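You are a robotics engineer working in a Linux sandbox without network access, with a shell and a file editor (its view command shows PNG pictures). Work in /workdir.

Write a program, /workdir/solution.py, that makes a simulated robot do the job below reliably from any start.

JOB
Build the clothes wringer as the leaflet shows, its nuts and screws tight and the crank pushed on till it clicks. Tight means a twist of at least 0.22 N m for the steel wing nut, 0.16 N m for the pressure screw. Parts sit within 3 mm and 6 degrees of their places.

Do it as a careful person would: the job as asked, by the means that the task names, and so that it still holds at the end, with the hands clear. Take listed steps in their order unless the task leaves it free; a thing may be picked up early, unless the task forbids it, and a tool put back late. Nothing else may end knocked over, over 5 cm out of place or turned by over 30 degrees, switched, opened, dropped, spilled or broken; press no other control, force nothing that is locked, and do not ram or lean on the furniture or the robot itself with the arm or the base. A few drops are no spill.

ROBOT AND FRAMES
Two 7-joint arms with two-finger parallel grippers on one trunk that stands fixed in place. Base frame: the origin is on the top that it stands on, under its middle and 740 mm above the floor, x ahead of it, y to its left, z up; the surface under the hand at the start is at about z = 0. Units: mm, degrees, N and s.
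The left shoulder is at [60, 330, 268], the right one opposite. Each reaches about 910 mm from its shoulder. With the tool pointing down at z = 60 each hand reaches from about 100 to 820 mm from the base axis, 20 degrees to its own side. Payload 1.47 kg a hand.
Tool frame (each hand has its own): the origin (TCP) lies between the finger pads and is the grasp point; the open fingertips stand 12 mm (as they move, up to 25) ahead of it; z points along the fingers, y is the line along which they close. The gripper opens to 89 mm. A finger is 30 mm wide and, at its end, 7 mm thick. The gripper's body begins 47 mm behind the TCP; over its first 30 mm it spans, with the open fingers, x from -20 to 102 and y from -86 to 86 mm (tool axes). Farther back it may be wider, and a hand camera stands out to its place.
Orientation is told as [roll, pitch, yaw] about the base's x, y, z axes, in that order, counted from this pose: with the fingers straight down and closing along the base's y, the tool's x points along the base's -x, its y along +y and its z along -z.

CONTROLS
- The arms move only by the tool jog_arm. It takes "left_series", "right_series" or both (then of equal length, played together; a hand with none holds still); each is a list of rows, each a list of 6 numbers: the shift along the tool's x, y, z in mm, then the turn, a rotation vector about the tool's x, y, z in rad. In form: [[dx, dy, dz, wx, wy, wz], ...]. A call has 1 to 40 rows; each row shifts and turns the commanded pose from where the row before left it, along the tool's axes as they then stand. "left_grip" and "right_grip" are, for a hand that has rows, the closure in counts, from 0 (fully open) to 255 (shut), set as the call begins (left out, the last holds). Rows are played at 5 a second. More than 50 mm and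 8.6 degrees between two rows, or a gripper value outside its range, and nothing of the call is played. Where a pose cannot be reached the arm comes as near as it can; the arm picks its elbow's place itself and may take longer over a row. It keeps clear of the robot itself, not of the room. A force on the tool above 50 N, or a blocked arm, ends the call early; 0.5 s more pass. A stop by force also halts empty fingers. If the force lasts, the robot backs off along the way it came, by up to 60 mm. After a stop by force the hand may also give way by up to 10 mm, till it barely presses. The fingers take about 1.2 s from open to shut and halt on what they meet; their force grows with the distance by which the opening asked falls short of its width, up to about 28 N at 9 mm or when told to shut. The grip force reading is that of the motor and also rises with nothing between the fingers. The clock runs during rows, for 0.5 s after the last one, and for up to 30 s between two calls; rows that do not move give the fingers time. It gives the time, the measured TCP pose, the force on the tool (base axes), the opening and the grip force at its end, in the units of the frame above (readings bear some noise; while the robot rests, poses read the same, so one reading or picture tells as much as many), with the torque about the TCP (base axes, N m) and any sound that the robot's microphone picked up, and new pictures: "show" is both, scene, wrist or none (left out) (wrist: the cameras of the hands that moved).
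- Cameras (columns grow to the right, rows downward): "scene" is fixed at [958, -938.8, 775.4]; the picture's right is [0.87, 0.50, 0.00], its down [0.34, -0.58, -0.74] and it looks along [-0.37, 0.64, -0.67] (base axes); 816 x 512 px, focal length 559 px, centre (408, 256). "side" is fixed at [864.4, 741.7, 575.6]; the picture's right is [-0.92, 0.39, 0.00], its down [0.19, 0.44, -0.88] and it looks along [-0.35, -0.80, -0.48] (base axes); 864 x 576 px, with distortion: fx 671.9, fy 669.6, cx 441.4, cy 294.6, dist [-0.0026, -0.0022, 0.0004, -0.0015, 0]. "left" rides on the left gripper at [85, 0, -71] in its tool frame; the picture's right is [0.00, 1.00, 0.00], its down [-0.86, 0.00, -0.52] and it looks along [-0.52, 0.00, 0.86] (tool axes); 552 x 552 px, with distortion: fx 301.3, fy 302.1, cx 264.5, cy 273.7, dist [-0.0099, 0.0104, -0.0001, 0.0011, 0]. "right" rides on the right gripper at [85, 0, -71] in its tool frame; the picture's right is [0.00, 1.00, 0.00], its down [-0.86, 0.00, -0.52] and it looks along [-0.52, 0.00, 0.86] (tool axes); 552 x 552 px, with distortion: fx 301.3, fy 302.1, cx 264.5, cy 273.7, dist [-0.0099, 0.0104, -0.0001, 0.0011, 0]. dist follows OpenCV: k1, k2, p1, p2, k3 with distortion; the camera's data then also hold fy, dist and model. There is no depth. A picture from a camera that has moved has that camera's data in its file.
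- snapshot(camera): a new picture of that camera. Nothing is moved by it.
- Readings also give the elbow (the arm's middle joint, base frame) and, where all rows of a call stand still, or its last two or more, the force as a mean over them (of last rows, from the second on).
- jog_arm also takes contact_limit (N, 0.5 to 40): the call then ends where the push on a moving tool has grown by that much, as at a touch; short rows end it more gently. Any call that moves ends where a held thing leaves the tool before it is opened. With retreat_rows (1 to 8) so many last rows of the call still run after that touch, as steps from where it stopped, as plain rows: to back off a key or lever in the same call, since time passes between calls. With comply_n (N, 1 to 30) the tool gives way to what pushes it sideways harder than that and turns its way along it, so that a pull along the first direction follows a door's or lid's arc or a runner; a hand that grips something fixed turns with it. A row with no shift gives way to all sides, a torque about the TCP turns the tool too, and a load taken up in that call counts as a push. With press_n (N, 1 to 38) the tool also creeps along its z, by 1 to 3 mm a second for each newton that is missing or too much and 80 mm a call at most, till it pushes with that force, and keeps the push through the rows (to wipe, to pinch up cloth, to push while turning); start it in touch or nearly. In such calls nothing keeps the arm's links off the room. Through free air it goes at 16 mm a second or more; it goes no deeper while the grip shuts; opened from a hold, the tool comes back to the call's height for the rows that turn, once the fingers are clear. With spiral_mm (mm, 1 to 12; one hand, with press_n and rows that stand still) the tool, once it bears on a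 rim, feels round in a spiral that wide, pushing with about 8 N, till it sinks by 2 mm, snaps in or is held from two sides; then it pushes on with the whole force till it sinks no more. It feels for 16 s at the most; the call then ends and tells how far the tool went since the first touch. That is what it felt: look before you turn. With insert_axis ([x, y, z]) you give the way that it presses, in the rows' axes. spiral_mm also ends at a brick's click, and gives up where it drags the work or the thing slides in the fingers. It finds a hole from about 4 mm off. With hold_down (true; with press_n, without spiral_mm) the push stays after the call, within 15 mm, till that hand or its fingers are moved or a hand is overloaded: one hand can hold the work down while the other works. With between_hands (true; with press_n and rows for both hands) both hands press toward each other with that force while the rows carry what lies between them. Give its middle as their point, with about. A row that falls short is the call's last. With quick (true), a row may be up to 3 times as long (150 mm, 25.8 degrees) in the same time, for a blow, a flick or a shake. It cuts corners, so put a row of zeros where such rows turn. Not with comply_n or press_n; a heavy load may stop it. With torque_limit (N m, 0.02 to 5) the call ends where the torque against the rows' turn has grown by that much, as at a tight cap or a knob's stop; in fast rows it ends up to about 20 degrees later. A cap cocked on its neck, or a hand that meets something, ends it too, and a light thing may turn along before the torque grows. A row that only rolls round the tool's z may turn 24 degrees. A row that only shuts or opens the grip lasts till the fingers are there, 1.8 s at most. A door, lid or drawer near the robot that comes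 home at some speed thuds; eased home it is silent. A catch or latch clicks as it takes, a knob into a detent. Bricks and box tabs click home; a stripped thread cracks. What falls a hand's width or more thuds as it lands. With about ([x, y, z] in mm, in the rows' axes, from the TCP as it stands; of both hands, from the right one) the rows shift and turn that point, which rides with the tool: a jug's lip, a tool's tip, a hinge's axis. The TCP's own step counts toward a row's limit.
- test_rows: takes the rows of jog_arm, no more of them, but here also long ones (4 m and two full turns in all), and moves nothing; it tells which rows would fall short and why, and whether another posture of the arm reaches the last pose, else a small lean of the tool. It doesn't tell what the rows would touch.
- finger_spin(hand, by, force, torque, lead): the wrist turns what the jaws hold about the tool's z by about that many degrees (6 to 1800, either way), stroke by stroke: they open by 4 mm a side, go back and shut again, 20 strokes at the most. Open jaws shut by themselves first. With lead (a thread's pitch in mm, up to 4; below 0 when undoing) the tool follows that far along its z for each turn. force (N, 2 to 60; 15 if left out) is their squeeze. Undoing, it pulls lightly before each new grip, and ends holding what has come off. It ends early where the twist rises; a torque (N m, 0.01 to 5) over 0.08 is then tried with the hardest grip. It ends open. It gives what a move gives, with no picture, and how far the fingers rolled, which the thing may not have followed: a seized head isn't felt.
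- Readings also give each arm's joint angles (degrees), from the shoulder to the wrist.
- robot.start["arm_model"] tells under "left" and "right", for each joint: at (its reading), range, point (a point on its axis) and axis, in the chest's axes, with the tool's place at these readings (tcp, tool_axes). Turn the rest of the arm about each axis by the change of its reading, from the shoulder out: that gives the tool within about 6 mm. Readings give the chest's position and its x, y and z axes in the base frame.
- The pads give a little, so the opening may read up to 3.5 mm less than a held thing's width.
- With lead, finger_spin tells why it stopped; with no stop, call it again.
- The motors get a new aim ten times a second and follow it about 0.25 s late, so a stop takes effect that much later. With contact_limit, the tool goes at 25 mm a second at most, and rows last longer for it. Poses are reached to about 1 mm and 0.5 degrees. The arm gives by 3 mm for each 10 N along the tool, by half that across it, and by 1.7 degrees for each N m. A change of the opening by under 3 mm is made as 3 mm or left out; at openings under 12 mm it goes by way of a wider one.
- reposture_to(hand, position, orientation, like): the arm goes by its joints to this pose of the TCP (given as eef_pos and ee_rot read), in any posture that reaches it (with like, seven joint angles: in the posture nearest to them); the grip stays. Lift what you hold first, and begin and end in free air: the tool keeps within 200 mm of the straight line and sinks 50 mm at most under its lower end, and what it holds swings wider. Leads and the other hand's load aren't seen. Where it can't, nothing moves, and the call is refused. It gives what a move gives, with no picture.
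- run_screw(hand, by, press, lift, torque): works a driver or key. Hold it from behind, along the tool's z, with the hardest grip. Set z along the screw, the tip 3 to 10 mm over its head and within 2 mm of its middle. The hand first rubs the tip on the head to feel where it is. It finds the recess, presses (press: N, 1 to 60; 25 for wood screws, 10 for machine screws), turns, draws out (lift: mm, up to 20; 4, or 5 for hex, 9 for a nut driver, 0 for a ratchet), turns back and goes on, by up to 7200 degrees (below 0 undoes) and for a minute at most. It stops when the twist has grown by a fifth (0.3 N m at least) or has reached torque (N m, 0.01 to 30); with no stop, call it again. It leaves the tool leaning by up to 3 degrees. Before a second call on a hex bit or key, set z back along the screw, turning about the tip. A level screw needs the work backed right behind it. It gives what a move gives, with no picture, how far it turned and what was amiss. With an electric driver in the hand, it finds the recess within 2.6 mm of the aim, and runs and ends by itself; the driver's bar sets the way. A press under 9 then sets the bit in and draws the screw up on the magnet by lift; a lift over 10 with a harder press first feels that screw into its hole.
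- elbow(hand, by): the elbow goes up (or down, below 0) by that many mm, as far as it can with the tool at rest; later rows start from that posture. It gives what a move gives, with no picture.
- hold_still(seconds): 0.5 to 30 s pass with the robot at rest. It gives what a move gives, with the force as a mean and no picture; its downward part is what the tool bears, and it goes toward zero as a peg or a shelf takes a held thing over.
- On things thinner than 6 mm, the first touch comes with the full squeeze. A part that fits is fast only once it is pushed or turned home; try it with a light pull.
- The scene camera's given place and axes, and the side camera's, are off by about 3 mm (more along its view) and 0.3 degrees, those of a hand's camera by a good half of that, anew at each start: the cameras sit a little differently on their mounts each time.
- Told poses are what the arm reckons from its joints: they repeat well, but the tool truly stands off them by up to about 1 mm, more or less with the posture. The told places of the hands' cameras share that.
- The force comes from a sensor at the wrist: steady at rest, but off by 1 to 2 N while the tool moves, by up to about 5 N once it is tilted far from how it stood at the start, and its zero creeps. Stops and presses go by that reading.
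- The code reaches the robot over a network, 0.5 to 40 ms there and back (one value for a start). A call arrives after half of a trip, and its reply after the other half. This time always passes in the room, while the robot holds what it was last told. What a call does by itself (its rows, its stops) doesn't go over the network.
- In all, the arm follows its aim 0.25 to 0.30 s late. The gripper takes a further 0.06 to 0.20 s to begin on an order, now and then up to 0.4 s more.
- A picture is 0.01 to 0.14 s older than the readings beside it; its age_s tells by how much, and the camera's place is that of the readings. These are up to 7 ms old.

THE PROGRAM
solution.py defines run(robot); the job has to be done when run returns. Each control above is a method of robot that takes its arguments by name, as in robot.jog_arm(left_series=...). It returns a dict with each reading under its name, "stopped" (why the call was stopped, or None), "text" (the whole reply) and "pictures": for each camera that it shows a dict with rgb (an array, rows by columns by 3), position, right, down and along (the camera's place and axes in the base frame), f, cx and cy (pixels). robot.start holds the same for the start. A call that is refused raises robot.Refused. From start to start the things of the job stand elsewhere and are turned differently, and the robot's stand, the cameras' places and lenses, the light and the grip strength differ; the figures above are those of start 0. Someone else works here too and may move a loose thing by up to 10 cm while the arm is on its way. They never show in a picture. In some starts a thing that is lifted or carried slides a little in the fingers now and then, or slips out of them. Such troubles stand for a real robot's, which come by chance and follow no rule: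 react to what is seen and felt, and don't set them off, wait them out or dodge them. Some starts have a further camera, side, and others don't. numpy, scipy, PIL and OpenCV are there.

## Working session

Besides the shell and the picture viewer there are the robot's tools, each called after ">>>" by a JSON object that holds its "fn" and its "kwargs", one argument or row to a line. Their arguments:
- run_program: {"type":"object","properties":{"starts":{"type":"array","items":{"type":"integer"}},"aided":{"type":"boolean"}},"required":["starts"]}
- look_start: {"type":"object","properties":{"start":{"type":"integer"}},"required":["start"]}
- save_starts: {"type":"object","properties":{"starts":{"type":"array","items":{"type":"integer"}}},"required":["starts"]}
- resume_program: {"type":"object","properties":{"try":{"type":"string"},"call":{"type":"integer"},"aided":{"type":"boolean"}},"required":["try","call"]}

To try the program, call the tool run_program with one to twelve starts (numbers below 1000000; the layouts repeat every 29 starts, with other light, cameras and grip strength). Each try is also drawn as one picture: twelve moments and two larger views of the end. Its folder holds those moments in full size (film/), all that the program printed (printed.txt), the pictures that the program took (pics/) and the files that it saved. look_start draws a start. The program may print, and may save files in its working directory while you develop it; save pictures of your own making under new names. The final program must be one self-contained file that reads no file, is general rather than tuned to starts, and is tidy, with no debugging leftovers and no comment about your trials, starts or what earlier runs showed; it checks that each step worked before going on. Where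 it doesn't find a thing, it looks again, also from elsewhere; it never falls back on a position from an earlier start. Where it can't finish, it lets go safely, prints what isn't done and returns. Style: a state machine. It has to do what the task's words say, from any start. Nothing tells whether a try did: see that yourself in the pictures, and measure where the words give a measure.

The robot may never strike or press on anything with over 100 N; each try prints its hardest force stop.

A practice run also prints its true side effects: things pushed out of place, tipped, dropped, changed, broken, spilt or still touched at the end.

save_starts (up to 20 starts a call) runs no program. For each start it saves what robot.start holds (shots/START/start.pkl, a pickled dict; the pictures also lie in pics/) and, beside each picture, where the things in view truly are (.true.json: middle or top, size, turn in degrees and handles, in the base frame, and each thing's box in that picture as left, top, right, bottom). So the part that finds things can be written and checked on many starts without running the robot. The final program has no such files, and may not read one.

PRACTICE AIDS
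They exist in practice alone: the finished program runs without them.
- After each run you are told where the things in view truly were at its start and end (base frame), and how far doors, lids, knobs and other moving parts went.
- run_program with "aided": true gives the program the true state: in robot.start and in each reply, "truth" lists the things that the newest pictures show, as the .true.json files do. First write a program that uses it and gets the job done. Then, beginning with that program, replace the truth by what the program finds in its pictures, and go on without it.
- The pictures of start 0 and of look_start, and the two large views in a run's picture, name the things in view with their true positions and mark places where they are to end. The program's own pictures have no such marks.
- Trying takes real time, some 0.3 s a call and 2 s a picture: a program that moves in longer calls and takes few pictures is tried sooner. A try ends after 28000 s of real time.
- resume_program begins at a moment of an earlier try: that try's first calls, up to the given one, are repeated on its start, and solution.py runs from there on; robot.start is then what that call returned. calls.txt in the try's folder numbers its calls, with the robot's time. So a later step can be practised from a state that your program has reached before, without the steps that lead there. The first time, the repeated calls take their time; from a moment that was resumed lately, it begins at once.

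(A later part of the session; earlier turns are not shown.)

View /workdir/runs/019_start27/film.png

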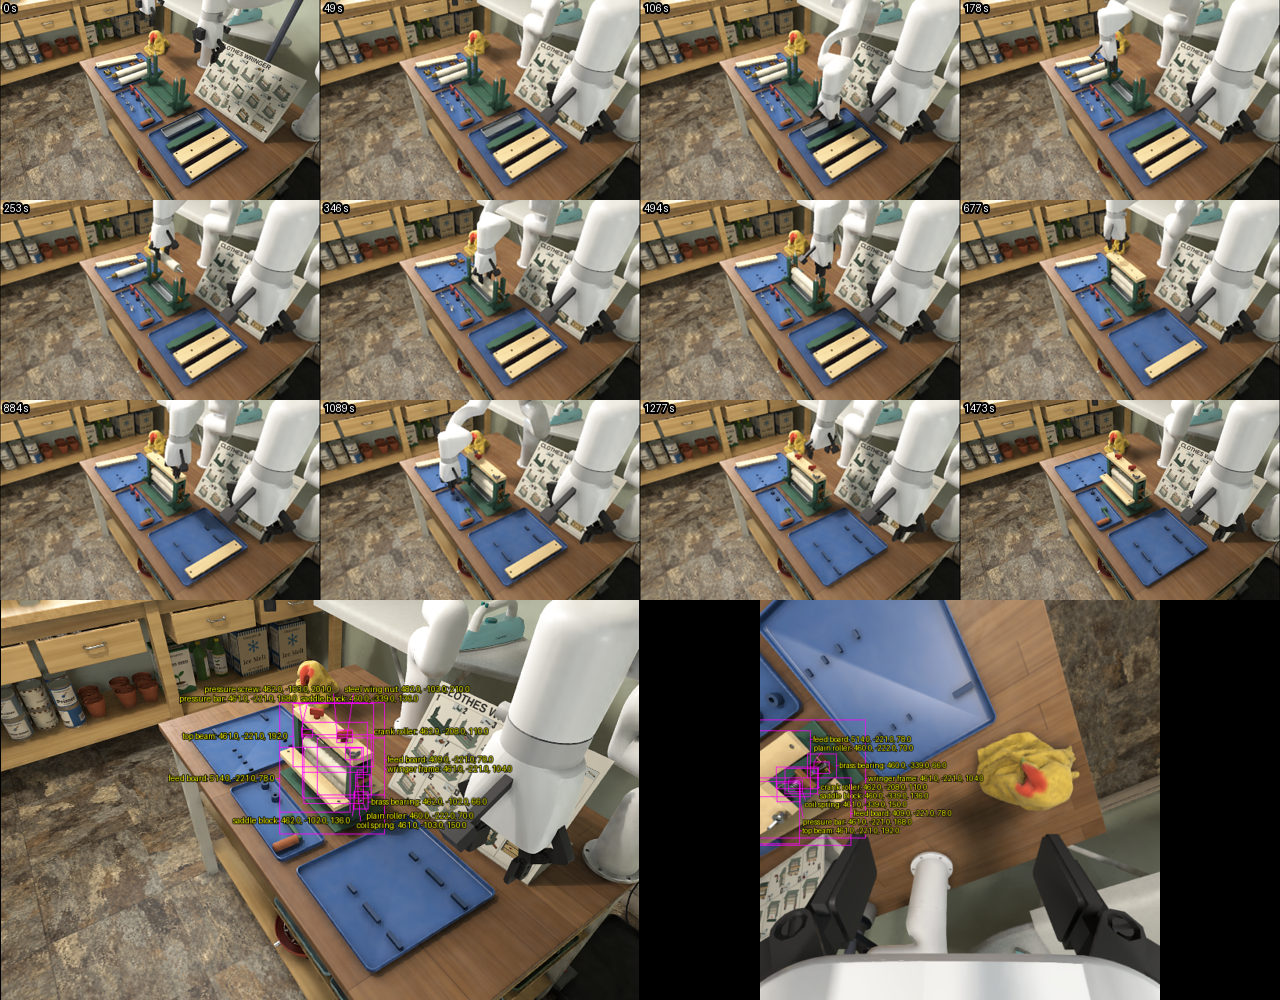

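```bash
cd /workdir/dev; wc -l p*.py; cat p10_geom.py p20_shape.py
```

```text
   74 p10_geom.py
  146 p20_shape.py
  144 p30_parts.py
  266 p40_vision.py
  223 p50_arm.py
  441 p60_plan.py
  181 p65_way.py
  476 p70_job.py
 1951 total
import functools
import itertools
import re
from dataclasses import dataclass

import cv2
import numpy as np
from scipy import fft
from scipy.spatial.transform import Rotation

X, Y, Z = np.eye(3)
DOWN = np.diag([-1.0, 1.0, -1.0])


# ---------------------------------------------------------------- poses

def rot(axis, degrees):
    return Rotation.from_rotvec(np.radians(degrees) * np.asarray(axis, float)).as_matrix()


def pose(position=(0, 0, 0), rotation=None):
    result = np.eye(4)
    result[:3, 3] = position
    if rotation is not None:
        result[:3, :3] = rotation
    return result


def flat(x, y, z, yaw):
    return pose((x, y, z), rot(Z, yaw))


def inverse(t):
    return pose(-t[:3, :3].T @ t[:3, 3], t[:3, :3].T)


def apply(t, points):
    return np.asarray(points, float) @ t[:3, :3].T + t[:3, 3]


def shifted(t, offset):
    return pose(t[:3, 3] + offset, t[:3, :3])


def twist(step):
    """The pose for a small shift (mm) and turn (rad)."""
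    return pose(step[:3], Rotation.from_rotvec(step[3:]).as_matrix())


def untwist(t):
    return np.r_[t[:3, 3], Rotation.from_matrix(t[:3, :3]).as_rotvec()]


def yaw_of(t):
    return float(np.degrees(np.arctan2(t[1, 0], t[0, 0])))


def tilt_of(t):
    return float(np.degrees(np.arccos(np.clip(t[2, 2], -1, 1))))


def wrap(degrees, period=360.0):
    return (degrees + period / 2) % period - period / 2


def gap(a, b):
    """Distance (mm) and angle (degrees) between two poses."""
    step = untwist(inverse(a) @ b)
    return float(np.linalg.norm(step[:3])), float(np.degrees(np.linalg.norm(step[3:])))


def unit(v):
    v = np.asarray(v, float)
    return v / np.maximum(np.linalg.norm(v, axis=-1, keepdims=True), 1e-9)
# ---------------------------------------------------------------- solid models

class Prism:
    """A convex outline, drawn in the two axes that follow `axis`, pulled out along it."""

    def __init__(self, outline, axis, low, high, paint=None):
        outline = np.asarray(outline, float)
        side = np.roll(outline, -1, 0) - outline
        if np.sum(outline[:, 0] * side[:, 1] - outline[:, 1] * side[:, 0]) < 0:
            outline = outline[::-1]
            side = np.roll(outline, -1, 0) - outline
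        self.along, self.across = np.eye(3)[axis], np.eye(3)[[(axis + 1) % 3, (axis + 2) % 3]]
        self.low, self.high, self.paint = min(low, high), max(low, high), paint
        self.ring = outline @ self.across
        self.walls = unit(np.c_[side[:, 1], -side[:, 0]]) @ self.across
        self.normals = np.vstack([self.walls, -self.along, self.along])
        self.offsets = np.r_[np.sum(self.walls * self.ring, 1), -self.low, self.high]
        self.corners = np.vstack([self.ring + self.along * self.low, self.ring + self.along * self.high])

    def edges(self, spacing):
        """Rows of a point, the piece of edge that it stands for and the normals of the faces that meet there."""
        count = len(self.ring)
        for i in range(count):
            j = (i + 1) % count
            yield self.line(i, i + count, self.walls[i - 1], self.walls[i], spacing)
            yield self.line(i, j, self.walls[i], -self.along, spacing)
            yield self.line(i + count, j + count, self.walls[i], self.along, spacing)

    def line(self, i, j, first, second, spacing):
        a, b = self.corners[i], self.corners[j]
        length = np.linalg.norm(b - a)
        count = max(1, int(round(length / min(spacing, max(length / 5, 1.5)))))
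        points = a + np.outer((np.arange(count) + 0.5) / count, b - a)
        return np.hstack([points, np.tile(np.r_[(b - a) / count, first, second], (count, 1))])

    def outline(self, eye, spacing):
        return np.zeros((0, 12))

    def inner(self):
        """Points well inside, more of them in a larger solid."""
        middle, size = self.corners.mean(0), np.sort(np.ptp(self.corners, axis=0))
        count = int(np.clip(size[1] * size[2] / 120, 2, 40))
        mix = np.random.default_rng(0).dirichlet(np.full(len(self.corners), 1.5 / len(self.corners)), count)
        return middle + 0.7 * (mix @ self.corners - middle)


class Cylinder(Prism):
    def __init__(self, centre, radius, axis, low, high, paint=None, rims=(True, True)):
        angles = np.arange(16) * np.pi / 8
        super().__init__(np.asarray(centre) + radius * np.c_[np.cos(angles), np.sin(angles)], axis, low, high, paint)
        self.centre, self.radius, self.rims = np.asarray(centre, float) @ self.across, radius, rims

    def edges(self, spacing):
        for height, sign, shown in zip((self.low, self.high), (-1, 1), self.rims):
            if shown:
                yield circle(self.centre + self.along * height, self.radius, self.along * sign, self.across)

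    def outline(self, eye, spacing):
        """The two lines along which the round wall turns away from the eye."""
        toward = eye - self.centre - self.along * (eye @ self.along)
        sine = min(self.radius / max(np.linalg.norm(toward), 1e-6), 0.999)
        toward = unit(toward)
        length = self.high - self.low
        count = max(2, int(round(length / min(spacing, max(length / 5, 1.5)))))
        heights = self.low + (np.arange(count) + 0.5) / count * length
        rows = []
        for sign in (-1, 1):
            out = toward * sine + sign * np.cross(self.along, toward) * np.sqrt(1 - sine ** 2)
            points = self.centre + out * self.radius + np.outer(heights, self.along)
            rows.append(np.hstack([points, np.tile(np.r_[self.along * length / count, out, toward], (count, 1))]))
        return np.vstack(rows)


def circle(centre, radius, normal, across, hole=False):
    count = int(np.clip(radius * 3, 12, 24))
    angles = (np.arange(count) + 0.5) * 2 * np.pi / count
    out = np.c_[np.cos(angles), np.sin(angles)] @ across
    face = np.tile(normal, (count, 1))
    pieces = np.cross(face, out) * 2 * np.pi * radius / count
    return np.hstack([centre + radius * out, pieces, face if hole else out, face])


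def box(xs, ys, zs, paint=None):
    return Prism([(xs[0], ys[0]), (xs[1], ys[0]), (xs[1], ys[1]), (xs[0], ys[1])], 2, zs[0], zs[1], paint)


def hole(x, y, z, radius, facing=1):
    return circle(np.array([x, y, z], float), radius, Z * facing, np.eye(3)[:2], hole=True)


def ring_of(paint, radius, z):
    return [(paint, rot(Z, angle) @ (radius, 0, z)) for angle in range(30, 360, 60)]


class Shape:
    """A union of convex solids, with points along its true edges, which may be rounded, and spots of paint."""

    def __init__(self, solids, marks=(), spacing=8.0, rounding=0.0, spots=()):
        self.solids, self.spacing, self.rounding = solids, spacing, rounding
        self.normals = np.vstack([s.normals for s in self.solids])
        self.offsets = np.concatenate([s.offsets for s in self.solids])
        self.starts = np.cumsum([0] + [len(s.offsets) for s in self.solids[:-1]])
        self.corners = np.vstack([s.corners for s in self.solids])
        self.low, self.high = self.corners.min(0), self.corners.max(0)
        rows = np.vstack([edge for s in solids for edge in s.edges(spacing)])
        self.skin = np.vstack([self.corners, rows[:, :3]] + [s.outline(eye, spacing)[:, :3] for s in solids
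                                                            for eye in 1e4 * np.eye(3)])
        filled = sum(self.contains(rows[:, :3] + 0.4 * (a * rows[:, 6:9] + b * rows[:, 9:]), 0.0).astype(int)
                     for a, b in ((1, 1), (1, -1), (-1, 1)))
        concave = filled == 2
        rows[concave, 6:] = np.tile(rows[concave, 6:9], 2)
        self.rows = np.vstack([rows[filled % 2 == 0], *marks])
        painted = [(s.paint, point) for s in solids if s.paint for point in s.inner()] + list(spots)
        self.paints = np.array([paint for paint, _ in painted])
        self.inner = np.array([point for _, point in painted]).reshape(-1, 3)

    def depth(self, points):
        """How far each point lies outside the shape, by the nearest face plane; negative inside."""
        return np.maximum.reduceat(points @ self.normals.T - self.offsets, self.starts, axis=1).min(1)

    def contains(self, points, margin):
        return self.depth(points) < margin

    def blocks(self, eye, points, margin=-0.25):
        """Whether the shape, grown by the margin, stands between the eye and each point."""
        rate = (points - eye) @ self.normals.T
        room = self.offsets + margin - self.normals @ eye
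        cross = room / np.where(np.abs(rate) < 1e-9, 1e-9, rate)
        enter = np.maximum.reduceat(np.where(rate <= -1e-9, cross, 0.0), self.starts, axis=1)
        leave = np.minimum.reduceat(np.where(rate > -1e-9, cross, 1.0), self.starts, axis=1)
        return (enter < np.minimum(leave, 1.0)).any(1)

    def seen(self, eye):
        """Points and tangents of the edges that face an eye given in the shape's own axes."""
        rows = np.vstack([self.rows] + [s.outline(eye, self.spacing) for s in self.solids])
        points, tangents, first, second = np.split(rows, 4, axis=1)
        sight, middle = unit(eye - points), first + second
        facing = np.c_[np.sum(sight * first, 1), np.sum(sight * second, 1)]
        grazed = unit(np.cross(tangents, sight))
        grazed *= np.sign(np.sum(grazed * middle, 1, keepdims=True))
        inset = np.where(facing.min(1, keepdims=True) > 0.2, unit(middle), grazed)
        inset -= middle / (1 + np.sum(first * second, 1, keepdims=True))
        inset[(np.arange(len(rows)) >= len(self.rows)) | np.all(first == second, 1)] = 0
        shown = facing.max(1) > 0.08
        shown[shown] = ~self.blocks(eye, points[shown])
        return (points + self.rounding * inset)[shown], tangents[shown]
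```

```bash
cd /workdir/dev; cat p30_parts.py p40_vision.py
```

```text
# ---------------------------------------------------------------- the kit

POST = 118.0
SIDES = (1, -1)
TRAY_FLOOR, TRAY_RIBS, TRAY_RIM = 4.0, 14.0, 16.0


def frame_shape():
    solids = [box((-140, 140), (-75, 75), (0, 12), 'green')]
    for end in SIDES:
        thick = (end * POST - 12, end * POST + 12)
        solids += [box((-90, 90), (end * 27, end * 31), (12, 16), 'green'),
                   box(thick, (-13, 13), (12, 56), 'green'),
                   Cylinder((end * POST, -end * 20), 3, 2, 184, 208)]
        for side in SIDES:
            wing = [(side * 27, 72), (side * 68, 72), (side * 68, 65), (side * 27, 25)]
            solids += [box(thick, (side * 13, side * 27), (12, 184), 'green'),
                       Prism(wing, 0, end * POST - 6, end * POST + 6, 'green'),
                       Cylinder((end * POST, side * 53), 2.5, 2, 72, 82)]
    return Shape(solids, rounding=1.8)


def pan_shape():
    walls = [box((-104, 104), (side * 23.1, side * 24.6), (-10, 10), 'grey') for side in SIDES]
    walls += [box((side * 102.5, side * 104), (-23.1, 23.1), (-10, 10), 'grey') for side in SIDES]
    return Shape(walls + [box((-102.5, 102.5), (-23.1, 23.1), (-10, -8.5), 'grey')], rounding=0.5)


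def bearing_shape():
    solids = [box((-12.8, 12.8), (-6, 6), (-10, -0.7), 'brass')]
    for side in SIDES:
        solids.append(box((-12.8, 12.8), (side * 6, side * 12.2), (-10, 10), 'brass'))
        for end in SIDES:
            solids.append(box((end * 12.8, end * 16.5), (side * 6, side * 19), (-6.5, 10), 'brass'))
        solids.append(box((side * 12.8, side * 16.5), (-6, 6), (-6.5, -0.7), 'brass'))
    return Shape(solids, spacing=3, rounding=1.3)


def saddle_shape():
    flanges = [box((end * 12.8, end * 16.5), (-19, 19), (-10, 0.3), 'brown') for end in SIDES]
    return Shape([box((-12.8, 12.8), (-12.4, 12.4), (-14, 0.3), 'brown'), Cylinder((0, 0), 4, 2, 0.3, 13, 'brown')]
                 + flanges, spacing=3, rounding=0.8)


def roller_shape(cranked):
    solids = [Cylinder((0, 0), 20, 0, -100, 100, 'white')]
    for end in SIDES:
        if cranked:
            solids += [Cylinder((0, 0), 14, 0, end * 100, end * 104.5, 'brass'),
                       Cylinder((0, 0), 12.2, 0, end * 107, end * 129, 'brass')]
        solids.append(Cylinder((0, 0), 5, 0, end * 100, 163 if cranked and end > 0 else end * 136))
    return Shape(solids, rounding=2.5)


def plank_shape(half_width, half_height, holes):
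    marks = [hole(x, y, side * half_height, radius, side) for x, y, radius in holes for side in SIDES]
    return Shape([box((-130, 130), (-half_width, half_width), (-half_height, half_height), 'wood')], marks)


def bar_shape():
    tongues = [box((end * 105, end * 130), (-12.4, 12.4), (-6, 6), 'green') for end in SIDES]
    return Shape([box((-105, 105), (-16, 16), (-6, 6), 'green')] + tongues)


def spring_shape():
    return Shape([Cylinder((0, 0), 8.4, 2, 0, 24)], [hole(0, 0, 23, 5.9), hole(0, 0, 1, 5.9, -1)], 3, 1.5,
                 ring_of('dark', 3.3, 22.5) + ring_of('steel', 7.2, 23))


def nut_shape():
    wings = [Prism([(3, side * 8), (12, side * 18), (19, side * 18), (19, side * 13), (8, side * 5)], 1, -1.75, 1.75)
             for side in SIDES]
    spots = [('steel', (side * x, 0, x + 2)) for side in SIDES for x in (10, 12, 14, 16)]
    return Shape([Cylinder((0, 0), 8, 2, 0, 8)] + wings, [hole(0, 0, 8, 3)], 2, spots=spots + ring_of('steel', 5.5, 8))


def screw_shape():
    return Shape([box((-18, 18), (-3.7, 3.7), (32, 50), 'red'), Cylinder((0, 0), 8, 2, 24.5, 32, 'red'),
                  Cylinder((0, 0), 4, 2, 0, 24.5)], spacing=3, rounding=1.0)


def crank_shape():
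    return Shape([Cylinder((0, 0), 10.6, 0, -18.6, 6.3, 'green'), box((-5, 5), (10, 75.3), (-5, 5), 'green'),
                  Cylinder((70.3, 0), 11, 0, 5.5, 66, 'orange')], spacing=4)


def tray_shape(x, y, ribs=()):
    walls = [box((-x, x), (side * (y - 4.5), side * y), (0, TRAY_RIM)) for side in SIDES]
    walls += [box((side * (x - 4.5), side * x), (-y, y), (0, TRAY_RIM)) for side in SIDES]
    return Shape(walls + [box((-x, x), (-y, y), (0, TRAY_FLOOR)), *ribs])


FRAME = frame_shape()
LARGE_TRAY = tray_shape(165, 140, [box((end * 80, end * 88), (87, 129), (0, TRAY_RIBS)) for end in SIDES])
SMALL_TRAY = tray_shape(62, 144.5)
SHAPES = {
    'frame': FRAME,
    'pan': pan_shape(),
    'bearing': bearing_shape(),
    'plain roller': roller_shape(False),
    'crank roller': roller_shape(True),
    'saddle': saddle_shape(),
    'spring': spring_shape(),
    'bar': bar_shape(),
    'beam': plank_shape(27, 8, [(end * POST, -end * 20, 3.5) for end in SIDES] + [(end * 58, 0, 4.2) for end in SIDES]),
    'nut': nut_shape(),
    'screw': screw_shape(),
    'board': plank_shape(22, 6, [(end * POST, 0, 3.6) for end in SIDES]),
    'crank': crank_shape(),
}


# ---------------------------------------------------------------- the hand

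CAMERA = pose((85, 0, -71), np.array([[0, 1, 0], [-0.8557, 0, -0.5175], [-0.5175, 0, 0.8557]]).T)


def fingertip(opening):
    """How far the fingertips stand ahead of the tool's origin."""
    return float(np.sqrt(55 ** 2 - (opening / 2 - 9) ** 2) - 30.04)


def closure(opening):
    return int(round(np.interp(opening, (0, 3.2, 7.6, 16, 26, 36.8, 46.8, 58, 68, 78.8, 88.8),
                               (255, 245, 230, 210, 180, 150, 120, 90, 60, 30, 0))))


@functools.lru_cache(maxsize=None)
def hand_shape(opening, whole=True):
    """The gripper at an opening in whole mm; if not whole, only as much as its own camera sees."""
    tip, pad = fingertip(opening), opening / 2
    knuckle = np.interp(opening, (0, 33, 44, 89), (53, 67, 70.5, 87))
    solids = [box((-28, 28), (-48, 48), (-85, -45)) if whole else box((-24, 24), (-90, 90), (-85, -49.5))]
    for side in SIDES:
        link = [(side * pad, tip - 40), (side * (pad + 22), tip - 40), (side * (pad + 30), tip - 55), (0, -50)]
        solids += [box((-15.5, 15.5), (side * pad, side * (pad + 7)), (tip - 11, tip)),
                   box((-15.5, 15.5), (side * pad, side * (pad + 14)), (tip - 40, tip - 11)),
                   Prism(link[:3] + [(side * min(pad + 4, 20), -47)], 0, -15, 15),
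                   box((-8, 8), (side * 30, side * knuckle), (tip - 78, tip - 58))]
    if whole:
        solids += [box((-37, 37), (-48, 48), (-120, -85)), Cylinder((0, 0), 46, 2, -285, -120),
                   box((-57, -31), (-16, 16), (-118, -80)), box((75, 112), (-13, 13), (-96, -62)),
                   box((28, 75), (-13, 13), (-110, -80))]
    return Shape(solids)
# ---------------------------------------------------------------- pictures

# Each paint as ranges of log(red / green), log(green / blue) and brightness.
PAINTS = {
    'green': ((-0.8, -0.22), (0.05, 0.42), (20, 200)),
    'wood': ((-0.02, 0.22), (0.1, 0.48), (120, 300)),
    'white': ((-0.06, 0.12), (-0.06, 0.24), (90, 300)),
    'grey': ((-0.2, 0.06), (-0.2, 0.12), (40, 300)),
    'steel': ((-0.18, 0.14), (-0.25, 0.25), (50, 300)),
    'dark': ((-2.0, 2.0), (-2.0, 2.0), (0, 85)),
    'brass': ((-0.02, 0.24), (0.04, 1.5), (60, 300)),
    'brown': ((0.26, 0.55), (0.22, 0.75), (55, 235)),
    'orange': ((0.33, 0.7), (0.2, 0.65), (90, 300)),
    'red': ((0.45, 2.0), (-0.15, 0.2), (70, 300)),
    'blue': ((-0.9, -0.12), (-0.95, -0.22), (25, 300)),
}


def sample(image, pixels):
    spots = np.asarray(pixels, np.float32).reshape(-1, pixels.shape[-2], 2)
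    values = cv2.remap(image, spots[..., 0], spots[..., 1], cv2.INTER_LINEAR)
    return values.reshape(pixels.shape[:-1] + image.shape[2:])


def edge_field(tone, blur, faint):
    """Edge directions as doubled angles, of length near 1 wherever the contrast is clear."""
    smooth = cv2.GaussianBlur(tone, (0, 0), blur)
    gx, gy = (cv2.Sobel(smooth, cv2.CV_32F, *order, scale=blur / 8) for order in ((1, 0), (0, 1)))
    terms = np.dstack([np.sum(gx * gx - gy * gy, 2), np.sum(2 * gx * gy, 2), np.sum(gx * gx + gy * gy, 2)])
    terms = cv2.GaussianBlur(terms, (0, 0), 0.7 * blur)
    around = cv2.GaussianBlur(terms[..., 2], (0, 0), 1.5 * blur)
    field = terms[..., :2] / (0.6 * terms[..., 2] + 0.4 * around + faint ** 2)[..., None]
    return 1.3 * field - 0.8 * cv2.GaussianBlur(field, (0, 0), 3 * blur)


def balance(tangents):
    """Weights that keep a few short edges from being outvoted by many parallel ones."""
    weights = np.sum((unit(tangents) @ unit(tangents).T) ** 8, 1) ** -0.6
    return weights / weights.sum()


class View:
    """A hand camera's picture, freed of distortion, and where it was taken."""

    def __init__(self, picture, opening, mount, shift):
        left, _, right = np.linalg.svd(np.array([picture['right'], picture['down'], picture['along']]).T)
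        self.told = shift @ pose(picture['position'], left @ right)
        self.pose, self.tool = self.told @ mount, self.told @ inverse(CAMERA)
        self.focal, self.centre = picture['f'], np.array([picture['cx'], picture['cy']]) - 0.5
        lens, ideal = (np.array([[self.focal, 0, self.centre[0]], [0, fy, self.centre[1]], [0, 0, 1]])
                       for fy in (picture.get('fy', self.focal), self.focal))
        self.size = np.array(picture['rgb'].shape[1::-1])
        maps = cv2.initUndistortRectifyMap(lens, np.asarray(picture.get('dist', np.zeros(5)), float), None, ideal,
                                           tuple(map(int, self.size)), cv2.CV_32FC1)
        self.rgb = cv2.remap(np.asarray(picture['rgb'], np.float32), *maps, cv2.INTER_LINEAR,
                             borderMode=cv2.BORDER_REPLICATE)
        self.tone = np.sqrt(self.rgb * 255)
        self.smooth = cv2.GaussianBlur(self.tone, (0, 0), 0.7)
        self.hand = hand_shape(int(np.clip(round(opening), 0, 89)), whole=False)
        self.cache = {}

    def field(self, blur):
        if blur not in self.cache:
            self.cache[blur] = edge_field(self.tone, blur, 3.0)
        return self.cache[blur]

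    def paint(self, name):
        """For each pixel, from 0 to 1, how well it agrees with a paint."""
        if name not in self.cache:
            smooth = cv2.GaussianBlur(self.rgb, (0, 0), 1.0) + 2
            red, green, blue = np.log(smooth).transpose(2, 0, 1)
            measures = zip((red - green, green - blue, smooth.max(2)), PAINTS[name], (0.08, 0.1, 25))
            self.cache[name] = np.prod([np.clip(1 + np.minimum(value - low, high - value) / soft, 0, 1)
                                        for value, (low, high), soft in measures], 0).astype(np.float32)
        return self.cache[name]

    def pixels(self, local):
        return self.focal * local[..., :2] / np.maximum(local[..., 2:], 1.0) + self.centre

    def project(self, points):
        return self.pixels(apply(inverse(self.pose), points))

    def shows(self, points, others=()):
        """Which points lie in the picture with neither the hand nor the other things before them."""
        pixels = self.project(points)
        shown = (apply(inverse(self.pose), points)[:, 2] > 25) & np.all((pixels > 5) & (pixels < self.size - 6), 1)
        for (shape, where), margin in zip([(self.hand, self.tool), *others], itertools.chain([2.0], itertools.repeat(0.3))):
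            if shown.any():
                into = inverse(where)
                shown[shown] = ~shape.blocks(apply(into, self.pose[:3, 3]), apply(into, points[shown]), margin)
        return shown

    def edges(self, shape, where, others=()):
        """The shape's visible edge points and tangents, in its own axes."""
        eye = apply(inverse(where), self.pose[:3, 3])
        points, tangents = shape.seen(eye)
        shown = self.shows(apply(where, points), others)
        shown &= np.abs(np.sum(unit(points - eye) * unit(tangents), 1)) < 0.97
        return points[shown], tangents[shown]

    def agreement(self, points, tangents, poses, blur):
        """For each pose of a thing, how well the picture's edges run along its edges, at best 1."""
        local = inverse(self.pose) @ poses
        turned = local[:, :3, :3].transpose(0, 2, 1)
        spots, ways = points @ turned + local[:, None, :3, 3], tangents @ turned
        dx, dy = np.moveaxis(ways[..., :2] - spots[..., :2] / spots[..., 2:] * ways[..., 2:], -1, 0)
        field = sample(self.field(blur), self.pixels(spots))
        along = (field[..., 0] * (dy * dy - dx * dx) - 2 * field[..., 1] * dx * dy) / (dx * dx + dy * dy + 1e-9)
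        return along @ balance(tangents)

    def colour(self, shape, where, others=()):
        """How well the picture shows the thing's paints where it would be."""
        points = apply(where, shape.inner)
        shown = self.shows(points, others)
        if not shown.any():
            return 0.5
        pixels, paints = self.project(points[shown]), shape.paints[shown]
        shares = [sample(self.paint(paint), pixels[paints == paint]).mean() for paint in set(paints)]
        return float(np.prod(shares) ** (1 / len(shares)))

    def constraints(self, shape, where, reach, others=()):
        """Rows that tie small moves of the thing and of the camera to the edges found within reach (px)."""
        points, tangents = self.edges(shape, where, others)
        if len(points) < 6:
            return np.zeros((0, 12)), np.zeros(0)
        local = inverse(self.pose) @ where
        spots, ways = apply(local, points), tangents @ local[:3, :3].T
        slope = spots[:, :2] / spots[:, 2:]
        along = unit(ways[:, :2] - slope * ways[:, 2:])
        across = np.c_[-along[:, 1], along[:, 0]]
        steps = np.arange(-reach - 1, reach + 1.01, 0.5)
        line = self.pixels(spots)[:, None] + steps[:, None] * across[:, None]
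        profile = sum(sample(self.smooth, line + shift * along[:, None]) for shift in (-1, 0, 1)) / 3
        contrast = np.linalg.norm(profile[:, 2:] - profile[:, :-2], axis=2)
        before, here, after = contrast[:, :-2], contrast[:, 1:-1], contrast[:, 2:]
        peaks = np.where((here >= before) & (here > after), here * np.exp(-0.8 * (steps[2:-2] / reach) ** 2), 0)
        best = np.arange(len(points)), peaks.argmax(1)
        bend = np.minimum(before[best] - 2 * here[best] + after[best], -1e-6)
        offset = steps[2:-2][best[1]] + np.clip(0.25 * (before[best] - after[best]) / bend, -0.5, 0.5)
        weight = np.clip((np.where(peaks[best] > 0, here[best], 0) - 3) / 10, 0, 1)
        weight *= np.clip(1 - (offset / (reach + 0.5)) ** 2, 0, 1) ** 2 / (1 + (offset / max(0.5, reach / 3)) ** 2)
        weight = np.sqrt(weight * min(1.0, 60 / len(points))) / 0.5
        pull = self.focal / spots[:, 2:] * np.c_[across, -np.sum(across * slope, 1)]
        own = pull @ local[:3, :3]
        return np.c_[own, np.cross(points, own), -pull, -np.cross(spots, pull)] * weight[:, None], offset * weight


def spread(x, y, z, roll, pitch, yaw):
    """How uncertain a pose is along and about its own axes, from mm and degrees."""
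    return np.r_[x, y, z, np.radians([roll, pitch, yaw])]


def twists(steps):
    poses = np.tile(np.eye(4), (len(steps), 1, 1))
    poses[:, :3, 3], poses[:, :3, :3] = steps[:, :3], Rotation.from_rotvec(steps[:, 3:]).as_matrix()
    return poses


def align(views, shape, where, doubt, others=()):
    """Searches the poses about a guess for the one whose edges agree best with the pictures."""
    sights = []
    for view in views:
        points, tangents = view.edges(shape, where, others)
        every = len(points) // 120 + 1
        if len(points) >= 8:
            sights.append(functools.partial(view.agreement, points[::every], tangents[::every]))
    if not sights:
        return where
    found, random = [], np.random.default_rng(0)
    for stages in (((2.5, 1.0, 700), (2.5, 0.4, 300), (1.0, 0.2, 300), (1.0, 0.08, 200)),
                   ((1.0, 1.2, 2500), (1.0, 0.3, 700), (1.0, 0.1, 300))):
        parents = np.zeros((1, 6))
        for blur, scale, count in stages:
            steps = np.vstack([parents, parents[random.integers(len(parents), size=count)]
                               + random.normal(size=(count, 6)) * scale])
            poses = where @ twists(steps * doubt)
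            scores = np.mean([agreement(poses, blur) for agreement in sights], 0) - 0.006 * np.sum(steps ** 2, 1)
            parents = steps[np.argsort(-scores)[:16]]
        found.append((scores.max(), poses[scores.argmax()]))
    return max(found, key=lambda best: best[0])[1]


def refine(views, shape, where, prior, doubt, others=(), reaches=(2.5, 2.0, 1.5, 1.5)):
    """Fits a pose to the edges in the pictures, drawn toward a prior of the given doubt."""
    for reach in reaches:
        normal, right = np.diag(doubt ** -2.0), -untwist(inverse(prior) @ where) / doubt ** 2
        for view in views:
            rows, offsets = view.constraints(shape, where, reach, others)
            normal, right = normal + rows[:, :6].T @ rows[:, :6], right + rows[:, :6].T @ offsets
        where = where @ twist(np.linalg.solve(normal, right))
    return where


def likeness(view, shape, where, others=()):
    """From 0 to 1, how much the picture shows this thing at this pose; None if it is mostly out of sight."""
    points, tangents = view.edges(shape, where, others)
    if len(points) < np.clip(0.2 * len(shape.seen(apply(inverse(where), view.pose[:3, 3]))[0]), 8, 40):
        return None
    edges = float(view.agreement(points, tangents, where[None], 1.0)[0])
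    return edges * (0.5 + 0.5 * view.colour(shape, where, others)) if len(shape.inner) else edges


def track(view, shape, guess, doubt, others=(), earlier=()):
    """The pose near a guess at which a picture and earlier ones show the thing, and its likeness there."""
    views = [*earlier, view]
    where = refine(views, shape, align(views, shape, guess, doubt, others), guess, doubt, others)
    return where, likeness(view, shape, where, others) or 0.0


def calibrate(views, frame, others=()):
    """Fits a camera's seat on its hand together with the frame's pose, from pictures taken all round."""
    mount, level = np.zeros(6), flat(*frame[:2, 3], 0, yaw_of(frame))
    doubt = np.r_[spread(20, 20, 0.4, 0.1, 0.1, 5), spread(1.5, 1.5, 2.2, 0.2, 0.2, 0.2)]
    for reach in (5, 4, 3, 2.5, 2, 1.5, 1.5):
        normal, right = np.diag(doubt ** -2.0), -np.r_[untwist(inverse(level) @ frame), mount] / doubt ** 2
        for view in views:
            view.pose = view.told @ twist(mount)
            rows, offsets = view.constraints(FRAME, frame, reach, others)
            normal, right = normal + rows.T @ rows, right + rows.T @ offsets
        step = np.linalg.solve(normal, right)
        frame, mount = frame @ twist(step[:6]), mount + step[6:]
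    for view in views:
        view.pose = view.told @ twist(mount)
    return twist(mount), frame


def sweep(view, shape, lying, centre, half_span, period, count):
    """Slides and turns the thing's outline over a top view of the table; gives the poses that agree best."""
    points, tangents = shape.seen(apply(inverse(lying), (0, 0, 1e4)))
    points, tangents = apply(lying, points), tangents @ lying[:3, :3].T
    lengths = np.linalg.norm(tangents[:, :2], axis=1)
    nearness = np.exp(-((points[:, 2, None] - points[:, 2]) / 6) ** 2)
    height = points[np.argmax(nearness @ lengths), 2]
    level = (lengths > 0.3) & (np.abs(points[:, 2] - height) < 12)
    weights = balance(tangents[level, :2]) * np.sqrt(lengths[level])
    points, tangents = points[level, :2] @ (1, 1j), unit(tangents[level, :2]) @ (1, 1j)
    inner = apply(lying, shape.inner)[:, :2] @ (1, 1j)
    radius = np.abs(points).max()
    cell = float(np.clip(radius / 16, 1.0, 2.5))
    size = cv2.getOptimalDFTSize(int(2 * (half_span + radius) / cell))
    axis = (np.arange(size) - size // 2) * cell
    ground = np.dstack([*np.meshgrid(centre[0] + axis, centre[1] + axis), np.full((size, size), height)])
    pixels = view.project(ground)
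    inside = cv2.erode(np.all((pixels > 2) & (pixels < view.size - 3), 2).astype(np.uint8), np.ones((7, 7)))
    field = edge_field(sample(view.smooth, pixels), 1.0, 4.0) * inside[..., None]
    layers = [(fft.fft2(field[..., 0] + 1j * field[..., 1]), points, -tangents ** 2 * weights / weights.sum(), 2)]
    for paint in set(shape.paints):
        mine = inner[shape.paints == paint]
        layers.append((fft.fft2(sample(view.paint(paint), pixels) - 1), mine, np.full(len(mine), 0.5 / len(inner)), 0))
    yaws = np.linspace(0, period, max(1, int(np.radians(period) * radius / (2.5 * cell))), endpoint=False)
    scores = np.empty((len(yaws), size, size), np.float32)
    for index, turn in enumerate(np.exp(1j * np.radians(yaws))):
        total = 0
        for spectrum, spots, weights, power in layers:
            stamp, cells = np.zeros((size, size), np.complex64), np.round(spots * turn / cell)
            np.add.at(stamp, (cells.imag.astype(int), cells.real.astype(int)), weights * turn ** power)
            total = total + spectrum * np.conj(fft.fft2(stamp))
        scores[index] = fft.ifft2(total).real
    scores[:, np.abs(axis) > half_span] = scores[:, :, np.abs(axis) > half_span] = -1
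    found, near = [], int(np.ceil(max(5.0, 0.15 * radius) / cell))
    for _ in range(count):
        index, row, column = np.unravel_index(scores.argmax(), scores.shape)
        found.append((float(scores[index, row, column]), flat(*ground[row, column, :2], 0, yaws[index]) @ lying))
        scores[np.abs(wrap(yaws - yaws[index], period)) < 25,
               max(row - near, 0):row + near + 1, max(column - near, 0):column + near + 1] = -1
    return found
```

```bash
cd /workdir/dev; cat p50_arm.py
```

```text
# ---------------------------------------------------------------- the arms

class Setback(Exception):
    """A step did not work out as it should."""


def upright(position, yaw, pitch=0.0):
    """A tool pose with the fingers down, pitched so that the camera looks more steeply."""
    return pose(position, rot(Z, yaw) @ rot(Y, pitch) @ DOWN)


def lean_and_yaw(tool):
    """Splits a tool's orientation into its lean from straight down (rotation vector) and its yaw."""
    axis = np.cross(-Z, tool[:3, 2])
    lean = unit(axis) * np.arctan2(np.linalg.norm(axis), -tool[2, 2])
    return lean, yaw_of(Rotation.from_rotvec(-lean).as_matrix() @ tool[:3, :3] @ DOWN)


def paced(poses, pace, turn):
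    """Takes poses from a finely drawn path at most `pace` mm and `turn` degrees apart, easing in and out."""
    steps = np.array([untwist(inverse(a) @ b) for a, b in zip(poses, poses[1:])])
    effort = np.maximum(np.linalg.norm(steps[:, :3], axis=1) / pace,
                        np.degrees(np.linalg.norm(steps[:, 3:], axis=1)) / turn)
    marks = np.r_[0, np.cumsum(effort + 1e-9)]
    ramp = max(1.0, pace / 10)
    for count in itertools.count(1):
        speeds = np.minimum(1, np.minimum(np.arange(1, count + 1), np.arange(count, 0, -1)) / ramp)
        if speeds.sum() >= marks[-1] - 1e-6:
            break
    places = np.interp(np.cumsum(speeds) / speeds.sum() * marks[-1], marks, np.arange(len(marks)))
    indices = np.minimum(places.astype(int), len(steps) - 1)
    return [poses[i] @ twist(steps[i] * (place - i)) for i, place in zip(indices, places)]


def nearest(path, tool):
    """The pose on a path that lies nearest to the given one."""
    fine = [a @ twist(untwist(inverse(a) @ b) * share)
            for a, b in zip(path, path[1:]) for share in np.linspace(0, 1, 17)]
    return min(fine, key=lambda near: np.hypot(*gap(near, tool)))


class Chain:
    """An arm's joints, to tell beforehand whether and how it reaches a pose with its elbow up."""

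    def __init__(self, model, chest):
        self.at, self.limits = np.array(model['at']), np.array(model['range'])
        self.axes, self.points = unit(model['axis']) @ chest[:3, :3].T, apply(chest, model['point'])
        self.tool = chest @ pose(model['tcp'], np.array(model['tool_axes']).T)
        self.shoulder = self.points[0]

    def forward(self, angles):
        """The tool's pose, and each joint's axis and point."""
        turns = Rotation.from_rotvec(self.axes * np.radians(angles - self.at)[:, None]).as_matrix()
        moved, axes, points = np.eye(4), [], []
        for turn, axis, point in zip(turns, self.axes, self.points):
            axes.append(moved[:3, :3] @ axis)
            points.append(apply(moved, point))
            moved = moved @ pose(point - turn @ point, turn)
        return moved @ self.tool, np.array(axes), np.array(points)

    def bearing(self, tool):
        """The direction of the wrist from the shoulder."""
        wrist = apply(tool, (0, 0, -247)) - self.shoulder
        return float(np.degrees(np.arctan2(wrist[1], wrist[0])))

    def winding(self, tool):
        """How far the wrist is turned from its stop, from 0 to 360."""
        return (lean_and_yaw(tool)[1] - self.bearing(tool)) % 360

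    def wound_yaw(self, tool):
        """The tool's yaw, counted so that going evenly between two values never crosses the wrist's stop."""
        return self.bearing(tool) + self.winding(tool)

    def stretch(self, tool):
        """How much of its length the arm needs."""
        wrist = apply(tool, (0, 0, -247)) - self.shoulder
        return float(np.hypot(np.hypot(*wrist[:2]) + 76 * tool[2, 2], wrist[2]) / 649)

    def solve(self, tool):
        """The joint angles for a pose, or None if it is out of reach or near a joint's stop."""
        if self.stretch(tool) > 0.965 or not 15 < self.winding(tool) < 345:
            return None
        angles = np.array([0.0, 15, 0, 85, 0, 70, 0])
        now, axes, _ = self.forward(angles)
        angles[0] = axes[0, 2] * (self.bearing(tool) - self.bearing(now))
        angles[6] = axes[6, 2] * (self.winding(tool) - self.winding(now))
        free = [0, 1, 3, 4, 5, 6]
        for _ in range(25):
            now, axes, points = self.forward(angles)
            miss = np.r_[(tool - now)[:3, 3] / 300, Rotation.from_matrix(tool[:3, :3] @ now[:3, :3].T).as_rotvec()]
            if np.linalg.norm(miss) < 3e-3:
                within = np.all((angles > self.limits[:, 0] + 12) & (angles < self.limits[:, 1] - 12))
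                return angles if within and angles[5] > 12 and abs(angles[4]) < 100 else None
            rates = np.c_[np.cross(axes, now[:3, 3] - points) / 300, axes][free].T
            step = np.degrees(np.linalg.solve(rates.T @ rates + 1e-4 * np.eye(6), rates.T @ miss))
            angles[free] += step * min(1.0, 25 / np.abs(step).max())
        return None


class Arm:
    """One arm with its gripper and camera.

    aim: the pose that it was last told.
    mount: how its camera is off from its given place.
    shift: what makes its readings agree with those of the other arm.
    load: the shape that it holds, and that shape's pose in the tool's axes.
    """

    def __init__(self, robot, side, readings):
        self.robot, self.side, self.readings = robot, side, readings
        chest = pose(readings['chest position'], np.array(readings['chest axes']).T)
        self.chain = Chain(readings['arm_model'][side], chest)
        self.mount, self.shift, self.load = np.eye(4), np.eye(4), None
        self.aim, self.told_opening = self.pose, self.opening

    def read(self, name):
        return np.array(self.readings[f'{self.side}_{name}'], float)

    @property
    def pose(self):
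        turn = Rotation.from_euler('xyz', self.read('ee_rot'), degrees=True).as_matrix()
        return self.shift @ pose(self.read('eef_pos'), turn @ DOWN)

    @property
    def opening(self):
        return float(self.read('grip_width'))

    @property
    def wrench(self):
        """Force and torque on the tool, in the base's axes."""
        averaged = f'{self.side}_mean force' in self.readings
        return np.r_[self.read('mean force' if averaged else 'ft_force'), self.read('wrist_torque')]

    def holds(self, width):
        return max(width - 4, width / 2) < self.opening < width + 2.5

    def rebase(self, shift):
        self.shift, self.aim = shift @ self.shift, shift @ self.aim

    def call(self, control, **arguments):
        reply = getattr(self.robot, control)(**arguments)
        for key in [key for key in self.readings if key.endswith('mean force')]:
            del self.readings[key]
        self.readings.update(reply)
        return reply

    def play(self, poses, opening=None, rest=0, **options):
        """Goes through the poses and stays for `rest` rows; tells why it was stopped, if it was."""
        poses = list(poses) + [poses[-1] if len(poses) else self.aim] * rest
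        if opening is not None:
            options[f'{self.side}_grip'], self.told_opening = closure(opening), opening
        for first in range(0, len(poses), 40):
            path = [self.aim] + poses[first:first + 40]
            rows = [np.round(untwist(inverse(a) @ b), 6).tolist() for a, b in zip(path, path[1:])]
            stopped = self.call('jog_arm', **{f'{self.side}_series': rows}, **options)['stopped']
            if stopped and "on the row's line" not in stopped:
                self.aim = self.pose
            else:
                self.aim = nearest(path, self.pose) if stopped else path[-1]
            if stopped:
                return stopped
        return None

    def way_to(self, goal, pace=30.0, turn=7.0, start=None):
        start = self.aim if start is None else start
        way = untwist(inverse(start) @ goal)
        return paced([start @ twist(way * share) for share in np.linspace(0, 1, 9)], pace, turn)

    def line(self, goal, pace=30.0, turn=7.0, **options):
        return self.play(self.way_to(goal, pace, turn), **options)

    def move(self, goal, pace=30.0, **options):
        """Goes straight through free air."""
        stopped = self.line(goal, pace, **options)
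        if stopped:
            raise Setback(f'the {self.side} arm was stopped: {stopped}')

    def grip(self, opening):
        """Opens or shuts the fingers on the spot and waits for them."""
        self.play([], opening, rest=2)

    def travel(self, goal, ceiling, opening=None):
        """Goes to a pose over everything in the way; ceiling(points) is the height that the points must keep."""
        start, body = self.aim, hand_shape(int(min(89, max(self.told_opening, self.opening, opening or 0)))).skin[::3]
        if self.load:
            body = np.vstack([body, apply(self.load[1], self.load[0].skin)])
        ends = [np.r_[end[:3, 3], lean_and_yaw(end)[0], self.chain.wound_yaw(end)] for end in (start, goal)]
        ways = np.linspace(*ends, 40)
        path = [pose(way[:3], Rotation.from_rotvec(way[3:6]).as_matrix() @ rot(Z, way[6]) @ DOWN) for way in ways]
        needs = np.array([way[2] + np.max(ceiling(spots) - spots[:, 2])
                          for way, spots in zip(ways, (apply(tool, body) for tool in path))])
        stride = max(np.linalg.norm(ways[1, :2] - ways[0, :2]), 2 * abs(ways[1, 6] - ways[0, 6]), 0.5)
        apart = np.maximum(np.abs(np.arange(40)[:, None] - np.arange(40)) - 1, 0) * stride
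        heights = np.maximum(ways[:, 2], np.max(needs - 1.5 * apart, 1))
        path = [start] + [shifted(tool, Z * (height - tool[2, 3])) for tool, height in zip(path, heights)] + [goal]
        stopped = self.play(paced(path, 36.0 if self.load else 48.0, 8.2), opening, rest=1)
        if not stopped and np.any(np.greater(gap(self.pose, goal), (2.5, 0.7))):
            self.play([], rest=2)
            self.aim = self.pose
            stopped = self.line(goal, rest=2)
        if stopped or np.any(np.greater(gap(self.pose, goal), (5, 2))):
            self.aim = self.pose
            raise Setback(f'the {self.side} arm did not arrive: {stopped or "it fell short"}')
        self.raise_elbow()

    def raise_elbow(self):
        """Keeps the elbow from drifting aside, where it would meet the wall or the leaflet."""
        angles = self.chain.solve(self.aim)
        sag = 0 if angles is None else self.chain.forward(angles)[2][3, 2] - self.read('elbow')[2]
        if sag > 15:
            self.call('elbow', hand=self.side, by=float(sag))

    def unwind(self, goal):
        """Goes by its joints to a pose in free air, with the elbow up and the wrist unwound."""
        told = inverse(self.shift) @ goal
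        orientation = Rotation.from_matrix(told[:3, :3] @ DOWN).as_euler('xyz', degrees=True)
        stopped = self.call('reposture_to', hand=self.side, position=told[:3, 3].tolist(),
                            orientation=orientation.tolist(), like=self.chain.solve(goal).tolist())['stopped']
        self.aim = self.pose if stopped else goal

    def look(self):
        picture = self.robot.snapshot(camera=self.side)['pictures'][self.side]
        return View(picture, self.opening, self.mount, self.shift)
```

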